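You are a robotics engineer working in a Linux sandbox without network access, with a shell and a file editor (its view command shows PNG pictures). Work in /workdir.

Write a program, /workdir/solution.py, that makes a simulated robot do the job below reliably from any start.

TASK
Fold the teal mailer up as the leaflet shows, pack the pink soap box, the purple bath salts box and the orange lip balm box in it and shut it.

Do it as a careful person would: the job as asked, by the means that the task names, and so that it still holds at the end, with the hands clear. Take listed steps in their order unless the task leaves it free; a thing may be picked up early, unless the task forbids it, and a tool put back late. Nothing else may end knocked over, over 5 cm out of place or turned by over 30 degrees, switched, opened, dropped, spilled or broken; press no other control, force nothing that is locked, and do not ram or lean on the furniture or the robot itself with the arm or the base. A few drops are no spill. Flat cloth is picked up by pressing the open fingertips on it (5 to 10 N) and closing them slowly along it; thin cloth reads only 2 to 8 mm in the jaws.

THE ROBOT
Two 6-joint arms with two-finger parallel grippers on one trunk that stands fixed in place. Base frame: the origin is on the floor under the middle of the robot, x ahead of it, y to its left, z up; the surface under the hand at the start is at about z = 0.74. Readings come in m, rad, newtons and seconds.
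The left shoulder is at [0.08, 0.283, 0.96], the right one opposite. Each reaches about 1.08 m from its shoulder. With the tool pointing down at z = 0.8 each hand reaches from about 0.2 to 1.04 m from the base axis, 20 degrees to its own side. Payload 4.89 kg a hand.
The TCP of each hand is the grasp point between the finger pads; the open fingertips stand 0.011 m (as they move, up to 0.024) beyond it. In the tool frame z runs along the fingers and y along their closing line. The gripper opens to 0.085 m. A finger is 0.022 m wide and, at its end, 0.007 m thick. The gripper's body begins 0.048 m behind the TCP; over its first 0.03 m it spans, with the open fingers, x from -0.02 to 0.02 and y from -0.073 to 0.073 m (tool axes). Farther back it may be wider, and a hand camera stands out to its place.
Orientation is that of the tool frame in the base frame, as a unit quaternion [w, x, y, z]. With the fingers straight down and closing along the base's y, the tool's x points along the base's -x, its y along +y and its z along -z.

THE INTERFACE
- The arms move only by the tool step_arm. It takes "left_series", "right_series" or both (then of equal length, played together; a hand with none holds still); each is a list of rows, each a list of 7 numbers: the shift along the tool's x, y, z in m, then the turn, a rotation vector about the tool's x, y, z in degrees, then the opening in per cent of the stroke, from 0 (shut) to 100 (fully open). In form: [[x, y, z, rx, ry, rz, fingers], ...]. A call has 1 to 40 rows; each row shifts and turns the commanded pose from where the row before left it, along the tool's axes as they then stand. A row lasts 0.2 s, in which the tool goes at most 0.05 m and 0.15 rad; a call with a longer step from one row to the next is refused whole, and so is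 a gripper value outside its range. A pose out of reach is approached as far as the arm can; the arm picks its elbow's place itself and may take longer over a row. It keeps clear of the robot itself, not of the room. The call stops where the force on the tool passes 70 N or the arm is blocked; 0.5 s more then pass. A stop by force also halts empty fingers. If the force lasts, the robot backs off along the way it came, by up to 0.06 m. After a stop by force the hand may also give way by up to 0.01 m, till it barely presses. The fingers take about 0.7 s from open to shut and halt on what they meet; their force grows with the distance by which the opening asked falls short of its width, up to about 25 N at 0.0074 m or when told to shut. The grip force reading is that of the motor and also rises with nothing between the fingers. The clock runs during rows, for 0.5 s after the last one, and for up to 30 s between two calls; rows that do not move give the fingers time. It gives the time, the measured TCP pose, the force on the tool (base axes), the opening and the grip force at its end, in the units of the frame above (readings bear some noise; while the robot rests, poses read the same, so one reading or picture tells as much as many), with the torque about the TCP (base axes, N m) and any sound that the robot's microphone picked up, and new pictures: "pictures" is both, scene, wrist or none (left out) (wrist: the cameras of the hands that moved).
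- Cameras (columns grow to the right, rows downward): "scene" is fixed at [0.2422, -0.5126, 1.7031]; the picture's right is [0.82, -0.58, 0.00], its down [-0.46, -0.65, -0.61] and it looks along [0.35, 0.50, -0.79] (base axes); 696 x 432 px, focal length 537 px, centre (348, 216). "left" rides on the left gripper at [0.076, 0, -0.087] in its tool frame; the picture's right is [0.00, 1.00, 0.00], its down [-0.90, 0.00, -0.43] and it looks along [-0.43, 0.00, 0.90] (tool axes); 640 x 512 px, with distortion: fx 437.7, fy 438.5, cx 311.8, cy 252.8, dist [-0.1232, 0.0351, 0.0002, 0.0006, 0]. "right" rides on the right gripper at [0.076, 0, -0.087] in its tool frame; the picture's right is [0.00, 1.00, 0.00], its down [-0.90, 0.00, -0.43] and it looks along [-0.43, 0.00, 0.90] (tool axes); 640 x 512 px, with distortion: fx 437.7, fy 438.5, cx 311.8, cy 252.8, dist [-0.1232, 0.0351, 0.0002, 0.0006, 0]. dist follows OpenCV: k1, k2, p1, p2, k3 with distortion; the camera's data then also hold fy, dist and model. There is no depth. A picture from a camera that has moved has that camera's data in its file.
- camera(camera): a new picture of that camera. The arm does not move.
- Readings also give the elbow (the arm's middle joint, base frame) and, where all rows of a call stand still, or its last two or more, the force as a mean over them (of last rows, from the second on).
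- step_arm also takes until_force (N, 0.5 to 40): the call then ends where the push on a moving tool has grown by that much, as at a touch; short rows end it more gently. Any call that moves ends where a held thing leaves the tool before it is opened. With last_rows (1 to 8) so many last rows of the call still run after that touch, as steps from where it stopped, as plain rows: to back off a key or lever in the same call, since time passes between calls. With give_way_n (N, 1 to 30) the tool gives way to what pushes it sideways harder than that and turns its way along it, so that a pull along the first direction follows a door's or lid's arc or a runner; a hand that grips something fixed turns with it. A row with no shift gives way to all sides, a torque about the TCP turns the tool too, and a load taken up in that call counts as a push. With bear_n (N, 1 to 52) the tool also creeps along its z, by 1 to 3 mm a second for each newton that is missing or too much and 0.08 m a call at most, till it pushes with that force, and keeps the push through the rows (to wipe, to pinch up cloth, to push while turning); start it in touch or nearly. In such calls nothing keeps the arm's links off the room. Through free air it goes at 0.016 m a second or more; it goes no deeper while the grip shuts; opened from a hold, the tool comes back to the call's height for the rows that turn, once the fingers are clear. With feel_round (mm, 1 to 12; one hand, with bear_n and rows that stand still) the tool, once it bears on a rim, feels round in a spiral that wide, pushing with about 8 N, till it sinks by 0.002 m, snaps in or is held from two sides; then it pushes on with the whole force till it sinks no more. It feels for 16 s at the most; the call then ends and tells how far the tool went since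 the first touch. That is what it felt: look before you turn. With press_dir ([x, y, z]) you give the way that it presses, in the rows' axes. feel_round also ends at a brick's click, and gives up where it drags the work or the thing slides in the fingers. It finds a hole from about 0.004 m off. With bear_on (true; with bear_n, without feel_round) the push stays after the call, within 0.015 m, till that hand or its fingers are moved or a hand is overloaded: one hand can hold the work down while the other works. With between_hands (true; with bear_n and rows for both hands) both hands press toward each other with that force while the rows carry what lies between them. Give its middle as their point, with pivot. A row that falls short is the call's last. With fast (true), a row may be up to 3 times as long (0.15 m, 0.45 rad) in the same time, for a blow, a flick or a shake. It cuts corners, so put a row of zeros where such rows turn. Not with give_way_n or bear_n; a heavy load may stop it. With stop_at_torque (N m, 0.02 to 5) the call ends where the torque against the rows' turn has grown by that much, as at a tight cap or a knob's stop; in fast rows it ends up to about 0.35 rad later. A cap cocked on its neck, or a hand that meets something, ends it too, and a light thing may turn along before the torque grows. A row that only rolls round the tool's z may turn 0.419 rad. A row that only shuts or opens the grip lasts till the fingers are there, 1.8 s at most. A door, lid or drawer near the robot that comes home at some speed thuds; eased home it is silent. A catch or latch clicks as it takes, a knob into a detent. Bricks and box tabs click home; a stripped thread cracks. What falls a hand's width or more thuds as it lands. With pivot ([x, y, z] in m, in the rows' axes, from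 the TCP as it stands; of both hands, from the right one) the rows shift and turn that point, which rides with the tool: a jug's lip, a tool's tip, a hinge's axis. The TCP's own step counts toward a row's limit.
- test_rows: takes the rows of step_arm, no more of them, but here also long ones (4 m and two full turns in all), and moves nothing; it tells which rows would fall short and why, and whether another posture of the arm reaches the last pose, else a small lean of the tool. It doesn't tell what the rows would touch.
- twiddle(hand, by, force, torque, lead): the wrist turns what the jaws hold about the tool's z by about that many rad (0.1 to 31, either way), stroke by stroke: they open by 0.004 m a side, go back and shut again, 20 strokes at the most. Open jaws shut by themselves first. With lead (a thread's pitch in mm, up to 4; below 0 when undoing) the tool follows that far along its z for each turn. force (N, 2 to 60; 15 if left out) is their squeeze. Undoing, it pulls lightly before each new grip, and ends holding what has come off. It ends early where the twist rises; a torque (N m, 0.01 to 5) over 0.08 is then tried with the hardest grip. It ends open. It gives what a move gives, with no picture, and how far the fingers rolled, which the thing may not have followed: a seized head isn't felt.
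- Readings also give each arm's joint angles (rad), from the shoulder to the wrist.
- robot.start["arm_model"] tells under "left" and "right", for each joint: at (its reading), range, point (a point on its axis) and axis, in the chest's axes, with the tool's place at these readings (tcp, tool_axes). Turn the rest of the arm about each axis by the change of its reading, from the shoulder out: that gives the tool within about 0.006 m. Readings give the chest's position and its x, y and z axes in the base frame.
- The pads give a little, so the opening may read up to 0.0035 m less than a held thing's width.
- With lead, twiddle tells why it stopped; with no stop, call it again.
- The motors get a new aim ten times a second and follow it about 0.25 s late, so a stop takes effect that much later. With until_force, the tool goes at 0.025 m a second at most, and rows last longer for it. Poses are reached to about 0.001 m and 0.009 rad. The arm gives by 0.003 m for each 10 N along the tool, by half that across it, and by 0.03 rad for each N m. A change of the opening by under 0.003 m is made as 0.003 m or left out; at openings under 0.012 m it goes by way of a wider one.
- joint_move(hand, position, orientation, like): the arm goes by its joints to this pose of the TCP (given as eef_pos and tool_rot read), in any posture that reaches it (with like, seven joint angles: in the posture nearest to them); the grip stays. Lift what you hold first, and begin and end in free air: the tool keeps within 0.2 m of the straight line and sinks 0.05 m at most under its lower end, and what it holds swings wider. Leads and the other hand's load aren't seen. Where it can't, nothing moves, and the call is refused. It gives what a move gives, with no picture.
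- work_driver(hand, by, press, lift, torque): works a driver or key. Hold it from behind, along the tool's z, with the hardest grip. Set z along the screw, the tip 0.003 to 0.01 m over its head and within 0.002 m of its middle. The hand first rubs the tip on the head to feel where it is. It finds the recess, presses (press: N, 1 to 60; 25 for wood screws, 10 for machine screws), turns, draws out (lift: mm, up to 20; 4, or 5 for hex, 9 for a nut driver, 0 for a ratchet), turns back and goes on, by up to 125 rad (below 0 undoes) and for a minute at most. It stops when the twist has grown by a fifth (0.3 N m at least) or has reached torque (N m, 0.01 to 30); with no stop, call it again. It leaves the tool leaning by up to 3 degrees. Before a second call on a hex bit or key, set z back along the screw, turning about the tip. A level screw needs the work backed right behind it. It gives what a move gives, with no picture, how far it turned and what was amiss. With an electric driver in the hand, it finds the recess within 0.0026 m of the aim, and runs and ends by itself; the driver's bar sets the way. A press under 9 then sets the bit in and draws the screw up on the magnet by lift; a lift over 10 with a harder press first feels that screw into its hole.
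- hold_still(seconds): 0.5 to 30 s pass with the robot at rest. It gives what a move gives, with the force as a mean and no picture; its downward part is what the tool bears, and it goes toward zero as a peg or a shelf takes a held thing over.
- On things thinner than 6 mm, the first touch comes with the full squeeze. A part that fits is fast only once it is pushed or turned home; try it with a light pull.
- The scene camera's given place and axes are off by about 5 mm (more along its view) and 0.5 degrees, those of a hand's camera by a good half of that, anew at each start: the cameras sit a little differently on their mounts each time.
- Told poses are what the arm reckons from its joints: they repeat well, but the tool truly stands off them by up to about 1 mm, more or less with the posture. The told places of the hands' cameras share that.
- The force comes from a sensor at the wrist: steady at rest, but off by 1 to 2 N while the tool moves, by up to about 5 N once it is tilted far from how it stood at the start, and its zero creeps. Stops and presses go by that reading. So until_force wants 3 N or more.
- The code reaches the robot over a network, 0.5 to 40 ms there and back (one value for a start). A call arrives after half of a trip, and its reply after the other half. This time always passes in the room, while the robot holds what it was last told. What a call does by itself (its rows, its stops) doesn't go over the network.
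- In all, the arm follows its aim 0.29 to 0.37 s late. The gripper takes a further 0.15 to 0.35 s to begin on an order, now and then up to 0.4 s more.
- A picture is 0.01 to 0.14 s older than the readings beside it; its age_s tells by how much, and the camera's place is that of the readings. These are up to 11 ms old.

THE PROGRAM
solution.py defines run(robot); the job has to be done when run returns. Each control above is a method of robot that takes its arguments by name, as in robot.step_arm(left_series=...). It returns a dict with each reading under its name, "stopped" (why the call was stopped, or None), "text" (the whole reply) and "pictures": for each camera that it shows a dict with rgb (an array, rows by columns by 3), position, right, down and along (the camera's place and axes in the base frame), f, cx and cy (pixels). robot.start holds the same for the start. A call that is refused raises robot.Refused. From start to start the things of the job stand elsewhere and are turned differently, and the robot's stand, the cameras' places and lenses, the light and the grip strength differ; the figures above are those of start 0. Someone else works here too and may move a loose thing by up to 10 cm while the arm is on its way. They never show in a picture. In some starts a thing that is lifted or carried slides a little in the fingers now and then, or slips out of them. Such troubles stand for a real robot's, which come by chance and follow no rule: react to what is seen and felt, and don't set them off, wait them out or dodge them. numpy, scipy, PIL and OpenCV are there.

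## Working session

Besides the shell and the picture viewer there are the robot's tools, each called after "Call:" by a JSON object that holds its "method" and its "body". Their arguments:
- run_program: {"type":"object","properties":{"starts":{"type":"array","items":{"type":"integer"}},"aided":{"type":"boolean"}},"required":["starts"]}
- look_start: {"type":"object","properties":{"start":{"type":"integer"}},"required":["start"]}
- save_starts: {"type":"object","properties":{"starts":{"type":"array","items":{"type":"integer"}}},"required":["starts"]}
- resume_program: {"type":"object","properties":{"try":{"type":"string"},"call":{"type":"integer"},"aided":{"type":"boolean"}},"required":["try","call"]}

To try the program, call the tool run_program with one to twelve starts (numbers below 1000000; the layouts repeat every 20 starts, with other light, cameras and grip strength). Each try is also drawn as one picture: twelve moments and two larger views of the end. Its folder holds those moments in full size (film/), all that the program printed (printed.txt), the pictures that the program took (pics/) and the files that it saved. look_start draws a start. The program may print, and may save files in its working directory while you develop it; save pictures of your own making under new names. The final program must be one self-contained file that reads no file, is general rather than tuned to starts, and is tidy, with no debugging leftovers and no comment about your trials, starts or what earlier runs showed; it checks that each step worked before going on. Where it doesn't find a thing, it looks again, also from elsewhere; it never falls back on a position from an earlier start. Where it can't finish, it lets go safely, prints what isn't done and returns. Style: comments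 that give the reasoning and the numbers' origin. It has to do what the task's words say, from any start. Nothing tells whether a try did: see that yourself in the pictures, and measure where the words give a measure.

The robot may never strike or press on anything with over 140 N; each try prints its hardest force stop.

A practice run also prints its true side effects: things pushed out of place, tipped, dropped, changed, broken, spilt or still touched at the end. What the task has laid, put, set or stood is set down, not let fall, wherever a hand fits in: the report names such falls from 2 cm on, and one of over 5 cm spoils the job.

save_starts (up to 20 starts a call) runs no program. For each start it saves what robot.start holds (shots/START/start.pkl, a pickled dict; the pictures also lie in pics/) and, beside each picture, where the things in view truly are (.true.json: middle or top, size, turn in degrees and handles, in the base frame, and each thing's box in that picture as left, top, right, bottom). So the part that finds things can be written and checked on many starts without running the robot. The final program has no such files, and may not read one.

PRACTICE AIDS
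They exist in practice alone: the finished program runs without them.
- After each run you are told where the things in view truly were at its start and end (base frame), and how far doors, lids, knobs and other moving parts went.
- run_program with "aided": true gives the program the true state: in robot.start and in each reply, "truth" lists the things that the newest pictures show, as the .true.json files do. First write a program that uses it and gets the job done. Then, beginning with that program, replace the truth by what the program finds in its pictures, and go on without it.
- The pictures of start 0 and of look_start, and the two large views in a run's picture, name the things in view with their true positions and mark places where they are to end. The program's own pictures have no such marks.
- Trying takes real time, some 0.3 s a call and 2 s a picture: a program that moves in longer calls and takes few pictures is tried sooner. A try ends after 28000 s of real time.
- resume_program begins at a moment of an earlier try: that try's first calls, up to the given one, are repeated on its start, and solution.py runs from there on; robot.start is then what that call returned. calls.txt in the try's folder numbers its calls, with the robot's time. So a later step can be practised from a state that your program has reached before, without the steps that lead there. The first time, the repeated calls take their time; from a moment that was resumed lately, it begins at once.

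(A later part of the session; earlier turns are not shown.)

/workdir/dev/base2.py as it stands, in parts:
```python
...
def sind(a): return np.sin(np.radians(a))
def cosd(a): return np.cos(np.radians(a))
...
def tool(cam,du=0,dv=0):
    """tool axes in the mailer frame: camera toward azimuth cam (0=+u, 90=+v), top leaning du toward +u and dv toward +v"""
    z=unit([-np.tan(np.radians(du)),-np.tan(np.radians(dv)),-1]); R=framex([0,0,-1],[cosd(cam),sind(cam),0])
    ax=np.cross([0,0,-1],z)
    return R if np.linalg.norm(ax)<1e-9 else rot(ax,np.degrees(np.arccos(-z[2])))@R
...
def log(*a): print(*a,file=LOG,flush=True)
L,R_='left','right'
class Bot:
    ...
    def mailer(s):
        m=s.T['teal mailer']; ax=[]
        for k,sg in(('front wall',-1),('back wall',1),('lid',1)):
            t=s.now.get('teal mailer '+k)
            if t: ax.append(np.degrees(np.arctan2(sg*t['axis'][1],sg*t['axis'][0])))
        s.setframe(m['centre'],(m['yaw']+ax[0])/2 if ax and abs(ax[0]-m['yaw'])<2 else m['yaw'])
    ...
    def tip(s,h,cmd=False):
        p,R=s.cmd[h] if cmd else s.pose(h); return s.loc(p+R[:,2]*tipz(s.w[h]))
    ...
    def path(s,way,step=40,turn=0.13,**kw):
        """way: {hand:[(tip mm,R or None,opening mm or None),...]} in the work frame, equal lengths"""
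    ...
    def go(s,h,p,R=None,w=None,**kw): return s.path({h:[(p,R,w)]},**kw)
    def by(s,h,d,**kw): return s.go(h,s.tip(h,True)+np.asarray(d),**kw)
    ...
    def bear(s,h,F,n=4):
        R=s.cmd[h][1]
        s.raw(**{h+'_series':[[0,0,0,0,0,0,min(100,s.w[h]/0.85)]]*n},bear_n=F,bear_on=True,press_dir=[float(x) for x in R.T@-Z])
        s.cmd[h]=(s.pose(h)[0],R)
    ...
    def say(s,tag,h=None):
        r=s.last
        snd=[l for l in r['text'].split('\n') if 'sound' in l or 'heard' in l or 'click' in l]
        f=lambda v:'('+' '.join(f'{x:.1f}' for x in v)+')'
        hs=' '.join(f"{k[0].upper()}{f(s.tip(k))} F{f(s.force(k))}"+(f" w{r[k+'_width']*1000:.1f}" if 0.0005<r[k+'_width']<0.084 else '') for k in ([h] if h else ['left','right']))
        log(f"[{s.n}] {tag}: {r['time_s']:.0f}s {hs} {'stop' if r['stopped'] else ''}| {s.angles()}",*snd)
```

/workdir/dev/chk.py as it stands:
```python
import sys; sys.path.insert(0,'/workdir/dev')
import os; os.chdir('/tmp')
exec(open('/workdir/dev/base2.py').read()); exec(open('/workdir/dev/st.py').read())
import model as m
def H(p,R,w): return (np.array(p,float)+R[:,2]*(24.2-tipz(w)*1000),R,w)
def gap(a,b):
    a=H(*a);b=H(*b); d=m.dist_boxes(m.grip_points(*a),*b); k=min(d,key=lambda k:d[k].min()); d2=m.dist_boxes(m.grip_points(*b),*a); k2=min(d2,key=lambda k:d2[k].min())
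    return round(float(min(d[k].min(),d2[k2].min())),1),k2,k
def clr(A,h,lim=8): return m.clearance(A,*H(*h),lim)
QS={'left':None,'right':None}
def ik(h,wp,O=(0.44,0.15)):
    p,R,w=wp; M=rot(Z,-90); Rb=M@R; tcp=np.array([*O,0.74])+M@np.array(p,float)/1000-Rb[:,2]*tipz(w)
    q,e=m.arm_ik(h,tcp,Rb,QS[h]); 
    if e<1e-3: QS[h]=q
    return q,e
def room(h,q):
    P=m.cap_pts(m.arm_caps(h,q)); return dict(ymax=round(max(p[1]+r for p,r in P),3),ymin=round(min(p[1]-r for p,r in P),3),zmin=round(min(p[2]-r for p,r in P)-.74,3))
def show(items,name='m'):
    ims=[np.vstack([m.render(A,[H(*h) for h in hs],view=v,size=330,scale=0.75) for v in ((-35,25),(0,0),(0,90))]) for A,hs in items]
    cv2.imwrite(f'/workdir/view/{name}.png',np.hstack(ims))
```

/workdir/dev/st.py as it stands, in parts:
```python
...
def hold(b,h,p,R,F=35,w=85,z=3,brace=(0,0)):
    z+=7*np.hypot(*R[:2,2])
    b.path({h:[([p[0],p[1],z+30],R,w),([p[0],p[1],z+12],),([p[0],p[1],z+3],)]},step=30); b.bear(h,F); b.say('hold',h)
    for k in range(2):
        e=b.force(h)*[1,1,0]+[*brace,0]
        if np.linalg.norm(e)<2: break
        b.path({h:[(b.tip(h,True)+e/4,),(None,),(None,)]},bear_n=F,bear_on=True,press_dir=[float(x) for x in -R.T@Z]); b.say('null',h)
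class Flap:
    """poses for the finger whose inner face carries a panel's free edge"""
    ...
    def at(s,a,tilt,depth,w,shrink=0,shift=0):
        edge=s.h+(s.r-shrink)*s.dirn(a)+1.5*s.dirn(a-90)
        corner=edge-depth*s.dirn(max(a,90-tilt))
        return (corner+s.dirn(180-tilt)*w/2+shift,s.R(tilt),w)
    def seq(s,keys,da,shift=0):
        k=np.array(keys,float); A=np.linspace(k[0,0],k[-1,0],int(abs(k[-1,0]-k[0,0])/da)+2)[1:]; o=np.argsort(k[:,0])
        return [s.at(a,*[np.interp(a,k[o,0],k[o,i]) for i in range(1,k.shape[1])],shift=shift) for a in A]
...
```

View /workdir/start0/pics/000_scene.png

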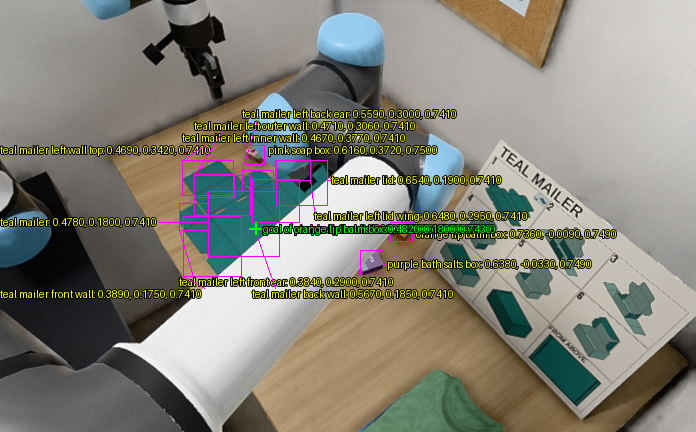

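```bash
cd /workdir; cat > /tmp/c1.py <<'E'
exec(open('/workdir/dev/chk.py').read())
f=Flap((0,56.5),(0,1),227,-180)
for O in ((.44,.15),(.57,.15),(.60,.15),(.57,.22)):
    print(O,[(t,round(ik('left',f.at(7,t,22,50),O)[1],4)) for t in (5,10,15,20,25,30,35)])
    print('  hold lid',[(l,round(ik('right',((0,190,3),tool(-90,l,-l),85),O)[1],4)) for l in (0,10,20)])
# holder for the back wall
for p,lean,w,cam in (((75,-20,6),45,40,0),((75,-20,6),45,40,180),((75,-22,6),40,30,0),((80,-22,6),35,30,0)):
    h=(p,tool(cam,lean,0),w)
    print(p,lean,w,cam,[(a,clr(dict(F=75,B=a,tuck=25),h,4)[:3]) for a in (90,120,135)])
E
python3 /tmp/c1.py
```

```text
(0.44, 0.15) [(5, np.float64(0.0001)), (10, np.float64(0.0)), (15, np.float64(0.0)), (20, np.float64(0.0)), (25, np.float64(0.0)), (30, np.float64(0.0)), (35, np.float64(0.0))]
  hold lid [(0, np.float64(0.0)), (10, np.float64(0.0)), (20, np.float64(0.0))]
(0.57, 0.15) [(5, np.float64(0.0)), (10, np.float64(0.0)), (15, np.float64(0.0)), (20, np.float64(0.0)), (25, np.float64(0.0001)), (30, np.float64(0.0183)), (35, np.float64(0.0376))]
  hold lid [(0, np.float64(0.0)), (10, np.float64(0.0)), (20, np.float64(0.0))]
(0.6, 0.15) [(5, np.float64(0.0)), (10, np.float64(0.0001)), (15, np.float64(0.0)), (20, np.float64(0.0037)), (25, np.float64(0.0239)), (30, np.float64(0.0424)), (35, np.float64(0.061))]
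  hold lid [(0, np.float64(0.0001)), (10, np.float64(0.0001)), (20, np.float64(0.0))]
(0.57, 0.22) [(5, np.float64(0.0)), (10, np.float64(0.0)), (15, np.float64(0.0)), (20, np.float64(0.0001)), (25, np.float64(0.0)), (30, np.float64(0.0029)), (35, np.float64(0.0239))]
  hold lid [(0, np.float64(0.0203)), (10, np.float64(0.0)), (20, np.float64(0.0))]
(75, -20, 6) 45 40 0 [(90, [(-8.0, 'coup+', 'RFe'), (-5.6, 'fol2+', 'RFe'), (-3.3, 'pad-', 'base')]), (120, [(-12.7, 'conn', 'Rw'), (-8.0, 'coup+', 'RFe'), (-7.9, 'coup-', 'RBe')]), (135, [(-8.0, 'coup+', 'RFe'), (-7.1, 'palm', 'Rw'), (-6.9, 'fol2-', 'RBe')])]
(75, -20, 6) 45 40 180 [(90, [(-8.0, 'coup-', 'RFe'), (-5.6, 'fol2-', 'RFe'), (-3.3, 'pad+', 'base')]), (120, [(-8.0, 'coup-', 'RFe'), (-7.9, 'coup+', 'RBe'), (-7.1, 'cam', 'Rw')]), (135, [(-8.0, 'coup-', 'RFe'), (-7.1, 'palm', 'Rw'), (-6.9, 'fol2+', 'RBe')])]
(75, -22, 6) 40 30 0 [(90, [(-7.9, 'coup+', 'RFe'), (-3.3, 'fol2+', 'RFe'), (-2.6, 'pad+', 'base')]), (120, [(-13.5, 'conn', 'Rw'), (-9.7, 'body', 'Rw'), (-7.9, 'coup+', 'RFe')]), (135, [(-15.6, 'palm', 'Rw'), (-7.9, 'coup+', 'RFe'), (-7.3, 'link-', 'Rw')])]
(80, -22, 6) 35 30 0 [(90, [(-7.1, 'coup+', 'RFe'), (-2.0, 'fol2+', 'RFe'), (-1.8, 'pad+', 'base')]), (120, [(-14.4, 'conn', 'Rw'), (-10.5, 'body', 'Rw'), (-9.7, 'palm', 'Rw')]), (135, [(-16.3, 'palm', 'Rw'), (-7.7, 'fol2-', 'RBe'), (-7.3, 'link-', 'Rw')])]
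```

```bash
cd /workdir
cat > dev/e.py <<'E'
def scoop(b,h,f,top,F=12,tilt=8,w=50):
    p,R,w=f.at(0,tilt,0,w,-4); pd=[float(x) for x in -R.T@f.o]
    b.path({h:[(p+Z*40,R,w),(p+Z*14,),(p+Z*7,),(p+Z*3,)]},step=30); b.bear(h,3,6); b.say('table',h)
    b.path({h:[(None,)]*8},bear_n=F,press_dir=pd); b.say('edge',h)
    d=b.tip(h,True)-f.at(0,tilt,0,w)[0]; log('shift',d)
    b.path({h:f.seq([(0,tilt,0,w),(top,tilt,0,w)],1.5,d)},bear_n=F,press_dir=pd); b.say('lift',h)
    b.path({h:[(b.tip(h,True)+f.o*(f.r*(1-cosd(top))+12)-Z*10,)]},step=8); b.say('rel',h)
    return d
def front(b):
    b.mailer(); RH=tool(90,0,25); b.path({L:[([-22,-110,100],tool(-180),50)],R_:[([0,20,60],RH,85)]})
    hold(b,R_,(0,20),RH,brace=(0,-3))
    f=Flap((-22,-56.5),(0,-1),65,-180); d=scoop(b,L,f,40)
    a=b.A['F']
    b.path({L:[f.at(a,30,13,30,-8),f.at(a,30,13,30)]+f.seq([(a,30,13,30),(55,30,16,30),(90,30,16,26)],4)}); b.say('push')
    b.path({L:f.seq([(90,30,16,26),(135,40,16,24)],4)}); b.say('push')
    b.path({L:f.seq([(135,40,16,24),(66,20,16,40)],8)}); b.say('rel',L)
    b.by(L,[0,-20,50]); b.by(R_,[0,0,60]); b.say('done')
def back(b):
    b.mailer(); RH=tool(-90,0,-15)
    b.path({L:[([-200,-50,120],tool(-180),50),([-200,150,120],)],R_:[([0,20,120],),([0,170,120],RH,85)]})
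    hold(b,R_,(0,170),RH,brace=(0,3)); b.go(L,[0,290,60])
    f=Flap((0,231),(0,1),59,-180); d=scoop(b,L,f,50)
    t=b.A['tuck']; b.by(R_,[0,0,40]); hold(b,R_,(0,20),tool(-90)); b.mailer()
    e=np.array([174.5+59*cosd(t),59*sind(t)]); a=np.degrees(np.arctan2(e[1],e[0]))
    f=Flap((0,56.5),(0,1),np.hypot(*e),-180)
    b.path({L:[f.at(a,22,20,50,-8),f.at(a,22,20,50)]}); b.say('under',L)
    for k in ([(a,22,20,50,0),(15,22,20,50,1)],[(15,22,20,50,1),(30,22,20,50,2)],[(30,22,20,50,2),(65,15,22,50,2)],[(65,15,22,50,2),(36,20,22,50,0)]):
        b.path({L:f.seq(k,2)}); b.say('lift',L)
    b.path({R_:[([0,10,90],),([180,0,90],tool(0,20,0))]}); hold(b,R_,(180,0),tool(0,20,0)); b.mailer()
    for k in ([(36,20,22,50),(90,10,22,50)],[(90,10,22,50),(120,10,22,50)],[(120,10,22,50),(140,10,22,50)],[(140,10,22,50),(148,10,22,50)],[(148,10,22,50),(76,10,22,50)]):
        b.path({L:f.seq(k,2.5)}); b.say('push')
    b.by(L,[0,0,60]); b.by(R_,[0,0,60]); b.say('done')
def run(robot):
    b=Bot(robot); front(b); back(b)
E
cat dev/base2.py dev/st.py dev/e.py > solution.py
```

```text
(no output)
```

Call:
{"method": "resume_program", "body": {"try": "018_start19", "call": 22, "aided": true}}

```text
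start 19: the program ran to its end; ended at 151 s after 48 calls; force stops 0; side effects: none; picture: runs/025_start19/film.png
truly, at the start (base frame, m): teal mailer middle [0.442, 0.231, 0.741], turned -87.0 degrees; pink soap box middle [0.66, 0.445, 0.75], turned 78.0 degrees; teal mailer inside top [0.446, 0.232, 0.743], turned -87.0 degrees; purple bath salts box middle [0.641, 0.035, 0.749], turned -85.0 degrees; orange lip balm box middle [0.652, -0.165, 0.749], turned -42.0 degrees; teal mailer left lid wing middle [0.613, 0.347, 0.741], turned to 0.0 degrees (shut 90.0, open 0.0); teal mailer left back ear middle [0.523, 0.351, 0.741], turned to 0.0 degrees (shut 90.0, open 0.0); teal mailer right lid wing middle [0.625, 0.136, 0.741], turned to 0.0 degrees (shut 90.0, open 0.0); teal mailer right inner wall middle [0.454, 0.034, 0.741], turned to 0.0 degrees (shut 90.0, open 0.0); teal mailer right back ear middle [0.536, 0.121, 0.741], turned to 0.0 degrees (shut 90.0, open 0.0); teal mailer right wall top middle [0.452, 0.07, 0.741], turned to 0.0 degrees (shut 90.0, open 0.0); teal mailer left wall top middle [0.433, 0.393, 0.741], turned to 0.0 degrees (shut 90.0, open 0.0); teal mailer left inner wall middle [0.431, 0.428, 0.741], turned to 0.0 degrees (shut 90.0, open 0.0); teal mailer left outer wall middle [0.435, 0.357, 0.741], turned to -0.0 degrees (shut 90.0, open 0.0); teal mailer lid middle [0.619, 0.241, 0.741], turned to -0.0 degrees (shut 90.0, open 0.0); mailer leaflet middle [0.877, -0.288, 0.873], turned -89.0 degrees
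truly, at the end (base frame, m): teal mailer middle [0.436, 0.155, 0.741], turned -88.0 degrees; pink soap box middle [0.66, 0.445, 0.75], turned 78.0 degrees; teal mailer inside top [0.44, 0.155, 0.743], turned -88.0 degrees; purple bath salts box middle [0.64, -0.08, 0.749], turned 0.0 degrees; teal mailer right inner wall middle [0.443, -0.042, 0.742], turned to 0.4 degrees (shut 90.0, open 0.0); teal mailer right wall top middle [0.442, -0.007, 0.742], turned to -0.4 degrees (shut 90.0, open 0.0); teal mailer right outer wall middle [0.44, 0.029, 0.742], turned to 0.0 degrees (shut 90.0, open 0.0); teal mailer tuck flap middle [0.556, 0.159, 0.933], turned to 19.9 degrees (shut 90.0, open 0.0); teal mailer right back ear middle [0.509, 0.042, 0.77], turned to -1.4 degrees (shut 90.0, open 0.0); teal mailer right front ear middle [0.371, 0.037, 0.77], turned to 0.0 degrees (shut 90.0, open 0.0); teal mailer right lid wing middle [0.54, 0.053, 0.853], turned to 0.1 degrees (shut 90.0, open 0.0); teal mailer lid middle [0.536, 0.159, 0.853], turned to 1.2 degrees (shut 90.0, open 0.0); teal mailer back wall middle [0.505, 0.157, 0.772], turned to 68.1 degrees (shut 90.0, open 0.0); teal mailer front wall middle [0.366, 0.152, 0.771], turned to 65.9 degrees (shut 90.0, open 0.0); teal mailer left lid wing middle [0.532, 0.264, 0.853], turned to 0.1 degrees (shut 90.0, open 0.0); teal mailer left back ear middle [0.5, 0.272, 0.77], turned to -1.4 degrees (shut 90.0, open 0.0)
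truly, parts that move: teal mailer left lid wing turns from 90 (shut) to 0 (open) degrees: 0 at the start, 0 to 0.1 on the way, 0.1 at the end; teal mailer left back ear turns from 90 (shut) to 0 (open) degrees: 0 at the start, -1.4 to 0 on the way, -1.4 at the end; teal mailer right lid wing turns from 90 (shut) to 0 (open) degrees: 0 at the start, 0 to 0.1 on the way, 0.1 at the end; teal mailer right inner wall turns from 90 (shut) to 0 (open) degrees: 0 at the start, 0 to 0.5 on the way, 0.4 at the end; teal mailer right back ear turns from 90 (shut) to 0 (open) degrees: 0 at the start, -1.4 to 0.1 on the way, -1.4 at the end; teal mailer right wall top turns from 90 (shut) to 0 (open) degrees: 0 at the start, -0.4 to 0 on the way, -0.4 at the end; teal mailer left wall top turns from 90 (shut) to 0 (open) degrees: 0 at the start, 0 to 0 on the way, 0 at the end; teal mailer left inner wall turns from 90 (shut) to 0 (open) degrees: 0 at the start, 0 to 0 on the way, 0 at the end
```

```bash
/workdir/dev/L
```

```text
[3] hold: 40s R(-0.5 20.2 6.7) F(7.1 -9.4 35.9) | M(0 0 1) y-0 
[4] null: 42s R(-0.3 20.1 6.7) F(1.9 -1.5 33.4) | M(0 0 1) y-0 
[5] null: 43s R(-0.1 20.0 6.5) F(-0.9 2.5 33.7) | M(0 0 1) y-0 
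[7] table: 46s L(-22.0 -100.6 4.0) F(-0.3 -0.4 0.7) w51.6 | M(0 0 1) y-0 
[8] edge: 49s L(-22.2 -95.7 3.6) F(-0.8 -11.2 3.7) w50.4 | M(0 0 1) y-0 
shift [-0.1967  1.3479  0.1829]
[9] lift: 55s L(-22.2 -66.6 46.0) F(0.3 -0.6 0.3) w49.2 | M(0 0 1) y-0 F=8
[10] rel: 56s L(-22.2 -94.3 36.0) F(0.1 -0.1 0.8) w49.2 | M(0 0 1) y-0 F=8
[11] push: 62s L(-22.5 -47.9 57.4) F(-0.6 -4.8 2.0) w25.5 R(0.1 20.0 6.5) F(1.0 3.4 33.8) | M(0 0 1) y-0 F=87
[12] push: 66s L(-22.5 -15.3 46.7) F(2.3 -3.4 4.0) w25.2 R(0.1 20.0 6.5) F(0.8 3.1 33.9) | M(0 0 1) y-0 F=131
[13] rel: 68s L(-21.9 -60.6 52.0) F(0.7 -0.1 1.3) w39.9 | M(0 0 1) y-0 F=66
OFF 15 right 15 ['head pan, tilt: [0.192, 0.915]']
[15] done: 71s L(-21.5 -78.8 101.5) F(0.1 -0.6 1.1) w39.9 R(1.8 15.9 52.3) F(0.8 -0.4 0.2) | M(0 0 2) y-0 F=66
[18] hold: 80s R(-0.8 170.5 5.1) F(6.8 -6.5 32.0) | M(0 0 2) y-0 
[19] null: 82s R(-0.4 170.6 5.1) F(2.3 -2.2 34.4) | M(0 0 2) y-0 
[20] null: 83s R(-0.2 170.4 5.1) F(2.9 -5.5 36.6) | M(0 0 2) y-0 
[23] table: 89s L(-1.2 269.6 4.5) F(-1.0 -0.6 2.8) w50.1 | M(0 0 2) y-0 
[24] edge: 92s L(-1.5 263.9 4.0) F(1.5 11.6 0.7) w51.3 | M(0 0 2) y-0 
shift [-1.5233 -1.6421  0.5829]
[25] lift: 99s L(-1.6 242.9 48.2) F(-0.8 7.6 -0.5) w49.2 | M(0 0 2) y-0 tuck=18
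[26] rel: 102s L(-0.5 273.9 38.2) F(-0.6 0.1 -0.5) w50.1 | M(0 0 2) y-0 tuck=18
OFF 27 right 20 ['head pan, tilt: [0.192, 0.915]']
[29] hold: 106s R(0.1 20.3 2.4) F(7.0 -7.4 33.6) | M(0 0 1) y-0 F=66 tuck=18
[30] null: 107s R(0.5 20.3 2.4) F(1.9 -3.3 34.4) | M(0 0 1) y-0 F=66 tuck=18
[31] null: 108s R(1.0 20.2 2.3) F(1.3 -1.0 35.5) | M(0 0 1) y-0 F=66 tuck=18
[32] under: 109s L(-0.3 257.7 11.3) F(-1.5 3.4 3.6) w50.4 | M(0 0 1) y-0 F=66 tuck=18
[33] lift: 111s L(-0.1 248.3 50.1) F(-1.2 0.8 -2.1) w50.1 | M(0 0 1) y-0 F=66 B=5 lid=5 tuck=24
[34] lift: 113s L(0.1 225.0 105.3) F(-1.1 1.3 -2.5) w50.1 | M(0 0 1) y-0 F=66 B=14 lid=12 tuck=26
[35] lift: 118s L(-0.0 124.8 193.8) F(-1.2 1.5 -1.5) w50.1 | M(0 0 1) y-0 F=66 B=50 lid=13 tuck=28
[36] lift: 121s L(-0.1 212.9 124.0) F(-1.0 0.1 -1.7) w50.1 | M(0 0 1) y-0 F=66 B=28 lid=4 tuck=22
OFF 37 right 17 ['head pan, tilt: [0.192, 0.915]']
[39] hold: 128s R(179.4 0.3 5.9) F(2.2 -7.3 34.5) | M(1 -5 2) y-0 F=66 B=27 lid=3 tuck=22
[40] null: 129s R(179.4 0.3 5.9) F(1.2 -2.4 35.9) | M(1 -5 2) y-0 F=66 B=27 lid=3 tuck=22
[41] null: 130s R(179.4 -0.1 5.9) F(-2.5 -0.7 35.0) | M(1 -5 2) y-0 F=66 B=27 lid=3 tuck=22
[42] push: 135s L(-0.1 33.2 214.9) F(-0.7 1.2 -0.6) w50.1 R(178.6 4.9 5.9) F(-1.9 -1.0 34.9) | M(0 0 2) y-0 F=66 B=78 lid=11 tuck=24
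[43] push: 139s L(-0.0 -71.6 187.3) F(-0.4 1.3 -0.4) w50.1 R(178.6 4.9 5.9) F(-1.9 -0.6 35.0) | M(0 0 2) y-0 F=66 B=109 lid=10 tuck=24
[44] push: 141s L(0.7 -128.0 140.6) F(-1.0 0.7 0.4) w50.1 R(178.6 4.9 5.9) F(-2.3 -0.9 35.2) | M(0 0 2) y-0 F=66 lid=9 tuck=24
[45] push: 142s L(0.3 -145.2 117.1) F(-1.0 -0.2 0.7) w50.1 R(178.6 4.9 5.9) F(-2.3 -0.8 34.9) | M(0 0 2) y-0 F=66 lid=12 tuck=24
[46] push: 149s L(-0.1 85.3 207.2) F(-0.6 -0.6 -0.3) w50.1 R(178.6 4.9 5.8) F(-2.6 -1.4 34.8) | M(0 0 2) y-0 F=66 B=71 tuck=20
OFF 48 right 14 ['head pan, tilt: [0.192, 0.915]']
[48] done: 151s L(-0.1 85.6 267.0) F(-0.9 0.2 -1.2) w50.1 R(179.5 2.3 52.2) F(0.8 -0.1 -0.9) | M(0 0 1) y-0 F=66 B=68 tuck=20
```

```bash
cd /workdir; grep -h -E "F=1[3-9][0-9]|F=[78][0-9]" runs/01[0-3]_start19/log.txt | cut -c1-220 | head -50
```

```text
[34] push90: 45s R(30.3 -63.0 50.3) F(0.7 -3.2 -0.9) | M[0.453, 0.233, 0.741] y-86 t0 F=79
[23]   rel: 36s R(29.5 -77.2 44.7) F(0.2 -0.7 -0.8) | M[0.446, 0.231, 0.741] y-86 t0 F=76
[24] push140: 40s L(-0.1 6.9 -6.8) F(-1.5 -2.7 29.6) w86.1 R(28.4 -24.9 38.1) F(0.6 -3.0 -0.3) | M[0.446, 0.231, 0.741] y-86 t0 F=134
[25]   rel: 42s R(28.3 -80.1 42.5) F(0.5 -0.2 -0.9) | M[0.446, 0.231, 0.741] y-86 t0 F=73
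[26] push145: 46s L(-0.0 7.1 -6.9) F(-1.2 -2.1 28.9) w86.1 R(28.2 -22.6 35.9) F(2.2 -5.6 2.1) | M[0.446, 0.231, 0.741] y-86 t0 F=137 LFe=-3 RFe=-3
[27]   rel: 48s R(27.9 -76.9 44.6) F(0.3 0.5 -0.6) | M[0.446, 0.231, 0.741] y-86 t0 F=76 LFe=-1 RFe=-1
[29] done: 50s L(-0.0 3.8 82.8) F(-0.6 0.2 -1.3) w85.2 R(27.7 -106.4 123.8) F(-0.1 -0.3 -0.8) | M[0.446, 0.231, 0.741] y-86 t0 F=74 LFe=-1 RFe=-1
[1] push140: 52s R(30.2 -27.0 37.5) F(1.0 -3.4 -0.3) | M[0.446, 0.231, 0.741] y-86 t0 F=132 LFe=-1 RFe=-1
[2]   rel: 54s R(30.2 -85.3 36.9) F(-0.2 -0.8 0.1) | M[0.446, 0.231, 0.741] y-86 t0 F=74 LFe=-1 RFe=-1
[3] push140: 58s R(30.3 -27.7 37.2) F(-0.9 -3.0 0.0) | M[0.446, 0.231, 0.741] y-86 t0 F=132 LFe=-1 RFe=-1
[3] wait: 78s R(30.5 -27.6 37.3) F(-0.7 -2.0 1.2) | M[0.446, 0.231, 0.741] y-86 t0 F=132 LFe=-1 RFe=-1
[4]   rel: 80s R(29.8 -85.7 36.9) F(0.4 -0.1 -1.1) | M[0.446, 0.231, 0.741] y-86 t0 F=76 LFe=-1 RFe=-1
[5] push150: 84s R(30.1 -23.1 33.2) F(-1.6 -6.2 3.8) | M[0.446, 0.231, 0.741] y-86 t0 F=138 LFe=-6 RFe=-6
[6]   rel: 87s R(30.3 -85.8 36.6) F(-0.1 -0.2 -0.9) | M[0.446, 0.231, 0.741] y-86 t0 F=78 LFe=-1 RFe=-1
[7] push160: 92s R(30.3 -19.8 29.7) F(1.8 -10.4 9.8) | M[0.446, 0.231, 0.741] y-86 t0 F=144 LFe=-18 RFe=-18
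[8]   rel: 94s R(30.4 -85.8 36.3) F(0.1 0.4 -1.2) | M[0.446, 0.231, 0.741] y-86 t0 F=81 LFe=-7 RFe=-7
[9] push170: 99s R(30.9 -17.1 25.9) F(4.1 -13.4 16.3) | M[0.446, 0.231, 0.741] y-86 t0 F=150 LFe=-34 RFe=-34
[10]   rel: 102s R(30.8 -85.6 37.3) F(-0.3 -0.3 -0.4) | M[0.446, 0.231, 0.741] y-86 t0 F=85 LFe=-20 RFe=-20
[11] push180: 107s R(30.9 -13.1 18.5) F(2.7 -7.5 18.2) | M[0.446, 0.231, 0.741] y-86 t0 F=160 LFe=-74 RFe=-74
[12]   rel: 111s R(30.8 -85.9 37.0) F(-0.2 0.0 -0.8) | M[0.446, 0.231, 0.741] y-86 t0 F=89 LFe=-35 RFe=-35
[12] wait: 131s R(30.7 -85.7 37.2) F(-0.4 0.2 -0.8) | M[0.446, 0.231, 0.741] y-86 t0 F=89 LFe=-35 RFe=-35
```

View /workdir/runs/025_start19/film.png

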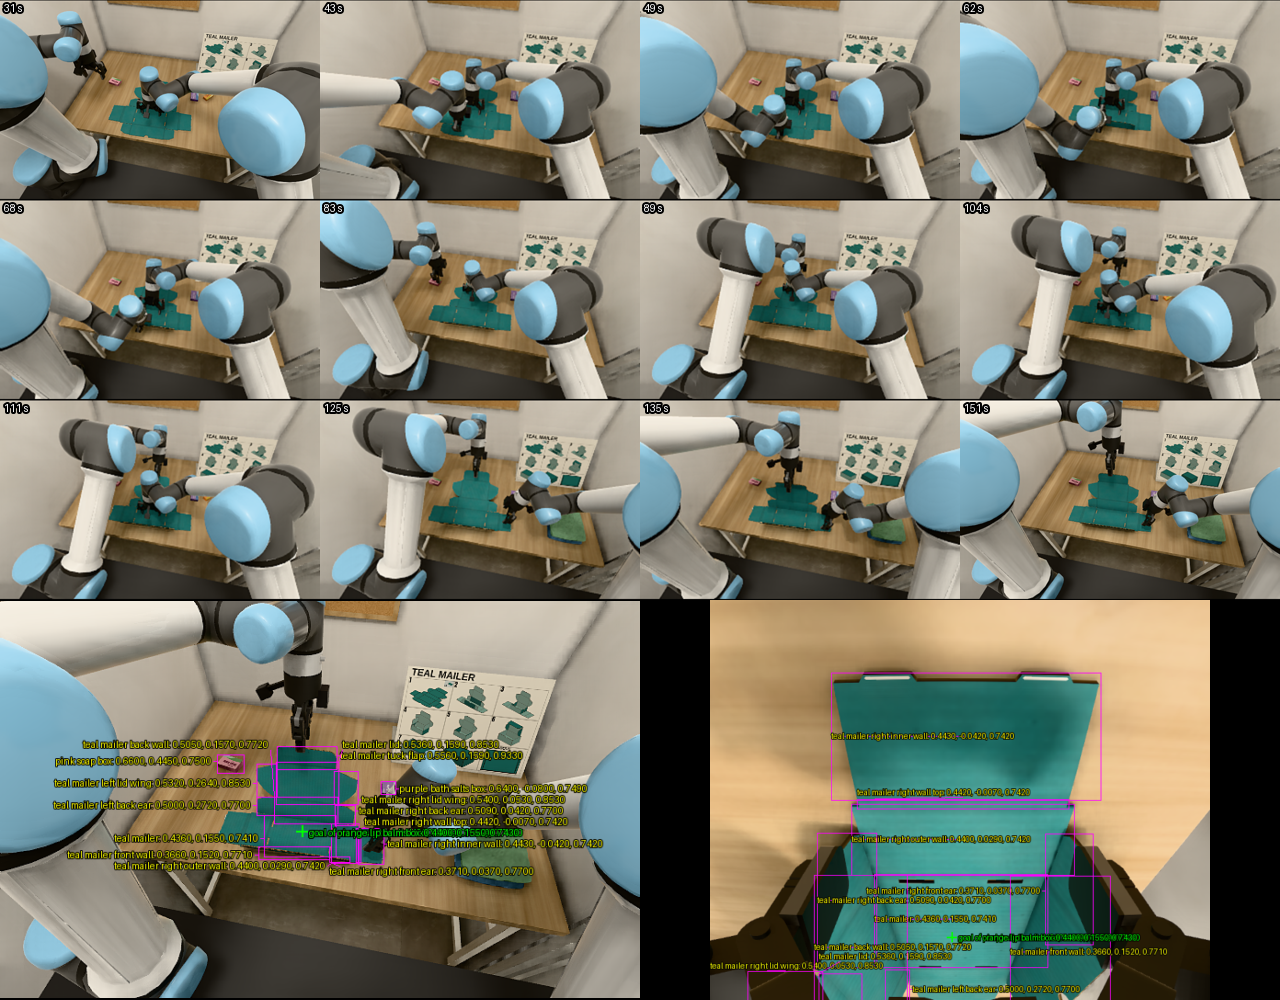

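```bash
cd /workdir; cat > dev/st2.py <<'E'
def ear_tip(su,sv,wall,a,rho=36,r=28,off=10):
    up=np.array([0,sv*cosd(wall),sind(wall)]); inn=np.array([0,-sv*sind(wall),cosd(wall)]); U=np.array([su,0,0.])
    return np.array([su*90,sv*56.5,1.5])+r*up+rho*(U*cosd(a)+inn*sind(a))+off*(U*sind(a)-inn*cosd(a))
def ear_way(su,sv,wall,top=150):
    cam=-90+90*su; way=[]
    for a in list(np.linspace(-22,top,13))+[110,70]:
        du=np.interp(a,[0,60,120],[42,40,22]) if sv>0 else np.interp(a,[0,120],[15,15])
        dv=np.interp(a,[0,50,130],[8,0,-18]) if sv>0 else np.interp(a,[0,60,140],[-15,-5,-3])
        way.append((a,(ear_tip(su,sv,wall,a),tool(cam,su*du,dv),0)))
    return way
E
cat > /tmp/c1.py <<'E'
exec(open('/workdir/dev/chk.py').read()); exec(open('/workdir/dev/st2.py').read())
hold_=((-38,-3,6),tool(-180,-15,-8),40)
print(clr(dict(F=75,B=75,tuck=20,LFe=80,LBe=80),hold_))
for sv,n in ((1,'RBe'),(-1,'RFe')):
    for a,wp in ear_way(1,sv,75):
        A=dict(F=75,B=75,tuck=20,RBe=80); A[n]=max(a,0)
        print(n,round(a),np.round(wp[0]),clr(A,wp,4)[:4],gap(wp,hold_)[0])
E
python3 /tmp/c1.py
```

```text
[(-2.1, 'pad-', 'base'), (-0.4, 'coup-', 'F'), (-0.3, 'any', 'table'), (3.1, 'fol-', 'base'), (3.1, 'pad+', 'base'), (4.9, 'fol2-', 'F')]
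RBe -22 [120.  86.  23.] [] 152.0
RBe -8 [124.  78.  25.] [(-2.8, 'fol+', 'RBe'), (3.6, 'pad+', 'RBe')] 153.9
RBe 7 [127.  69.  27.] [(-5.4, 'fol+', 'RBe'), (-0.2, 'pad+', 'RBe')] 154.1
RBe 21 [127.  60.  29.] [(-3.5, 'fol+', 'RBe'), (-0.7, 'pad+', 'RBe')] 152.4
RBe 35 [125.  52.  32.] [(-2.7, 'fol+', 'RBe'), (-1.5, 'pad+', 'RBe'), (2.6, 'pad-', 'RBe')] 149.0
RBe 50 [121.  43.  34.] [(-1.3, 'pad+', 'RBe'), (-1.0, 'fol+', 'RBe'), (1.9, 'pad-', 'RBe')] 144.1
RBe 64 [115.  37.  36.] [(-1.4, 'pad+', 'RBe'), (0.6, 'pad-', 'RBe'), (0.7, 'fol+', 'RBe')] 137.0
RBe 78 [107.  32.  37.] [(-1.1, 'pad+', 'RBe'), (-0.3, 'pad-', 'RBe'), (3.0, 'fol+', 'RBe')] 128.2
RBe 93 [98. 29. 38.] [(-0.5, 'pad+', 'RBe'), (-0.4, 'pad-', 'RBe')] 115.5
RBe 107 [89. 28. 38.] [(-0.5, 'pad-', 'RBe'), (0.1, 'pad+', 'RBe'), (3.6, 'fol-', 'RBe')] 97.3
RBe 121 [80. 29. 38.] [(-0.9, 'pad-', 'RBe'), (2.0, 'pad+', 'RBe'), (2.4, 'fol-', 'RBe')] 79.6
RBe 136 [71. 33. 37.] [(-0.1, 'pad-', 'RBe'), (1.7, 'fol-', 'RBe'), (2.9, 'pad+', 'RBe')] 70.2
RBe 150 [64. 38. 35.] [(1.3, 'fol-', 'RBe'), (1.5, 'pad-', 'RBe')] 62.5
RBe 110 [87. 28. 38.] [(-0.5, 'pad-', 'RBe'), (0.5, 'pad+', 'RBe'), (3.2, 'fol-', 'RBe')] 93.4
RBe 70 [112.  34.  36.] [(-1.7, 'pad+', 'RBe'), (-0.1, 'pad-', 'RBe'), (1.5, 'fol+', 'RBe')] 133.4
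RFe -22 [120. -86.  23.] [] 121.8
RFe -8 [124. -78.  25.] [(-0.0, 'fol-', 'RFe')] 122.5
RFe 7 [127. -69.  27.] [(-4.6, 'fol-', 'RFe'), (1.1, 'pad-', 'RFe')] 121.1
RFe 21 [127. -60.  29.] [(-4.4, 'fol-', 'RFe'), (-0.9, 'pad-', 'RFe')] 118.0
RFe 35 [125. -52.  32.] [(-3.3, 'fol-', 'RFe'), (-1.7, 'pad-', 'RFe'), (2.4, 'pad+', 'RFe')] 114.1
RFe 50 [121. -43.  34.] [(-2.8, 'fol-', 'RFe'), (-2.7, 'pad-', 'RFe'), (0.3, 'pad+', 'RFe')] 109.4
RFe 64 [115. -37.  36.] [(-1.9, 'pad-', 'RFe'), (-1.1, 'fol-', 'RFe'), (-0.1, 'pad+', 'RFe')] 103.6
RFe 78 [107. -32.  37.] [(-2.2, 'pad-', 'RFe'), (-1.5, 'pad+', 'RFe'), (0.9, 'fol-', 'RFe')] 96.4
RFe 93 [ 98. -29.  38.] [(-1.7, 'pad+', 'RFe'), (-1.2, 'pad-', 'RFe'), (2.6, 'fol+', 'RFe'), (3.9, 'fol-', 'RFe')] 88.0
RFe 107 [ 89. -28.  38.] [(-2.5, 'pad+', 'RFe'), (-0.8, 'pad-', 'RFe'), (1.0, 'fol+', 'RFe')] 79.1
RFe 121 [ 80. -29.  38.] [(-1.4, 'fol+', 'RFe'), (-1.1, 'pad+', 'RFe'), (1.4, 'pad-', 'RFe')] 70.2
RFe 136 [ 71. -33.  37.] [(-2.0, 'pad+', 'RFe'), (-1.3, 'fol+', 'RFe'), (2.2, 'pad-', 'RFe')] 61.7
RFe 150 [ 64. -38.  35.] [(-2.0, 'fol+', 'RFe'), (0.1, 'pad+', 'RFe')] 54.3
RFe 110 [ 87. -28.  38.] [(-2.2, 'pad+', 'RFe'), (-0.5, 'pad-', 'RFe'), (0.6, 'fol+', 'RFe')] 77.2
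RFe 70 [112. -34.  36.] [(-1.8, 'pad-', 'RFe'), (-0.3, 'pad+', 'RFe'), (-0.2, 'fol-', 'RFe')] 100.7
```

```bash
cd /workdir; cat >> dev/st2.py <<'E'
def D2(a): return np.array([cosd(a),sind(a)])
def side_pose(su,q,tilt,w): return (np.array([su*q[0],0,q[1]]),tool(-90,su*tilt,0),w)
def raise_way(su):
    way=[]
    for a in np.linspace(6,92,30):
        tilt=np.interp(a,[6,40,92],[30,30,25]); depth=np.interp(a,[6,25,92],[9,18,22])
        q=np.array([93.3,1.5])+135.4*D2(a)+1.5*D2(a-90)-depth*D2(max(a,90-tilt))+np.interp(a,[50,70],[12,7])*D2(-tilt)
        way.append((a,side_pose(su,q,tilt,0)))
    return way
def roll_way(su,end=172):
    way=[]
    for f in np.linspace(0,end,36):
        hinge=np.array([93.3,1.5])+65*D2(91)+6.9*D2(91+min(f,90))
        rho=np.interp(f,[0,60,end],[42,42,44]); c=hinge+rho*D2(91+f)+1.5*D2(1+f)
        tilt=np.interp(f,[0,60,100,150],[25,25,22,0])
        # inner edge of the inner fingertip; its outer edge lies 5 mm further in and touches first until the panel is square to the tool
        tipin=c+np.interp(f,[70,110],[5,0])*D2(-tilt)
        w=np.interp(f,[0,15],[0,1])*max(0,(96.5-tipin[0])/cosd(tilt))+np.interp(f,[0,15,60,90],[0,8,8,0])
        way.append((f,side_pose(su,tipin+w/2*D2(-tilt),tilt,w)))
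    return way
E
cat > /tmp/c1.py <<'E'
exec(open('/workdir/dev/chk.py').read()); exec(open('/workdir/dev/st2.py').read())
hold_=((-35,0,6),tool(-180,-15,-4),30)
A0=dict(F=78,B=78,tuck=20,LFe=80,LBe=80,RFe=90,RBe=90)
print(clr(A0,hold_))
for a,wp in raise_way(1)[::3]:
    print(round(a),np.round(wp[0]),clr(dict(A0,Ro=a),wp,4)[:4],gap(wp,hold_)[0])
it=[]
for i,(f,wp) in enumerate(roll_way(1)):
    A=dict(A0,Ro=91,Rt=min(f,90),Ri=max(0,f-90))
    if i%2==0 or i==35: print(round(f),np.round(wp[0]),round(wp[2]),clr(A,wp,4)[:4],gap(wp,hold_)[0],clr(A,hold_,4)[-1:])
    if i in(10,18,26,35): it.append((A,[wp,hold_]))
show(it)
E
python3 /tmp/c1.py
```

```text
[(-0.4, 'pad-', 'base'), (1.7, 'any', 'table'), (2.0, 'pad+', 'base'), (5.2, 'fol-', 'base'), (7.1, 'coup-', 'F')]
6 [234.   0.   0.] [(-2.6, 'any', 'table'), (-1.6, 'fol+', 'Ri')] 231.1
15 [228.   0.  17.] [(-1.4, 'fol+', 'Ri')] 225.4
24 [219.   0.  34.] [(-1.2, 'fol+', 'Ri')] 217.8
33 [209.   0.  51.] [(-1.0, 'fol+', 'Ri')] 209.9
42 [197.   0.  68.] [(-0.9, 'fol+', 'Ri')] 199.3
50 [182.   0.  82.] [(-0.9, 'fol+', 'Ri')] 182.4
59 [163.   0.  95.] [(-3.1, 'fol+', 'Ri'), (3.9, 'pad+', 'Ri')] 162.2
68 [144.   0. 104.] [(-4.1, 'fol+', 'Ri'), (1.9, 'pad+', 'Ri')] 142.8
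77 [126.   0. 109.] [(-2.8, 'fol+', 'Ri'), (1.8, 'pad+', 'Ri')] 125.3
86 [109.   0. 112.] [(-2.7, 'fol+', 'Ri'), (1.4, 'pad+', 'Ri')] 107.8
0 [ 97.   0. 113.] 0 [(-2.3, 'fol+', 'Ri'), (0.6, 'pad+', 'Ri')] 96.2 [(2.0, 'pad+', 'base')]
10 [ 94.   0. 110.] 11 [(-1.3, 'fol+', 'Ri'), (0.8, 'pad+', 'Ri')] 87.8 [(2.0, 'pad+', 'base')]
20 [ 92.   0. 105.] 25 [(-0.2, 'fol+', 'Ri'), (0.8, 'pad+', 'Ri')] 79.6 [(2.0, 'pad+', 'base')]
29 [ 88.   0. 100.] 34 [(0.7, 'pad+', 'Ri'), (1.0, 'fol+', 'Ri')] 71.8 [(2.0, 'pad+', 'base')]
39 [85.  0. 94.] 41 [(0.5, 'pad+', 'Ri'), (2.4, 'fol+', 'Ri')] 64.9 [(2.0, 'pad+', 'base')]
49 [82.  0. 87.] 48 [(0.3, 'pad+', 'Ri'), (3.8, 'fol+', 'Ri')] 59.5 [(2.0, 'pad+', 'base')]
59 [79.  0. 79.] 54 [(0.0, 'pad+', 'Ri')] 56.0 [(2.0, 'pad+', 'base')]
69 [76.  0. 71.] 55 [(-0.3, 'pad+', 'Ri')] 52.0 [(2.0, 'pad+', 'base')]
79 [73.  0. 64.] 56 [(-0.7, 'pad+', 'Ri')] 45.9 [(2.0, 'pad+', 'base')]
88 [71.  0. 57.] 56 [(-1.2, 'pad+', 'Ri'), (3.2, 'pad-', 'Ro')] 41.5 [(2.0, 'pad+', 'base')]
98 [70.  0. 50.] 56 [(-0.4, 'pad+', 'Ri'), (3.3, 'pad-', 'Ro')] 39.6 [(2.0, 'pad+', 'base')]
108 [71.  0. 45.] 55 [(0.8, 'pad+', 'Ri'), (2.6, 'pad-', 'Ro')] 37.7 [(2.0, 'pad+', 'base')]
118 [72.  0. 41.] 51 [(0.7, 'pad+', 'Ri'), (3.0, 'pad-', 'Ro')] 35.8 [(2.0, 'pad+', 'base')]
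128 [74.  0. 37.] 47 [(0.6, 'pad+', 'Ri'), (2.7, 'pad-', 'Ro')] 32.9 [(2.0, 'pad+', 'base')]
138 [76.  0. 33.] 41 [(0.4, 'pad+', 'Ri'), (2.6, 'pad-', 'Ro')] 28.7 [(2.0, 'pad+', 'base')]
147 [79.  0. 30.] 35 [(0.2, 'pad+', 'Ri'), (2.6, 'pad-', 'Ro'), (3.9, 'pad-', 'Rt')] 23.0 [(2.0, 'pad+', 'base')]
157 [82.  0. 26.] 29 [(0.0, 'pad+', 'Ri'), (2.4, 'pad-', 'Ro')] 23.2 [(2.0, 'pad+', 'base')]
167 [86.  0. 24.] 22 [(-0.1, 'pad+', 'Ri'), (2.4, 'pad-', 'Ro')] 27.1 [(2.0, 'pad+', 'base')]
172 [87.  0. 23.] 18 [(-0.2, 'pad+', 'Ri'), (2.4, 'pad-', 'Ro')] 29.4 [(2.0, 'pad+', 'base')]
```

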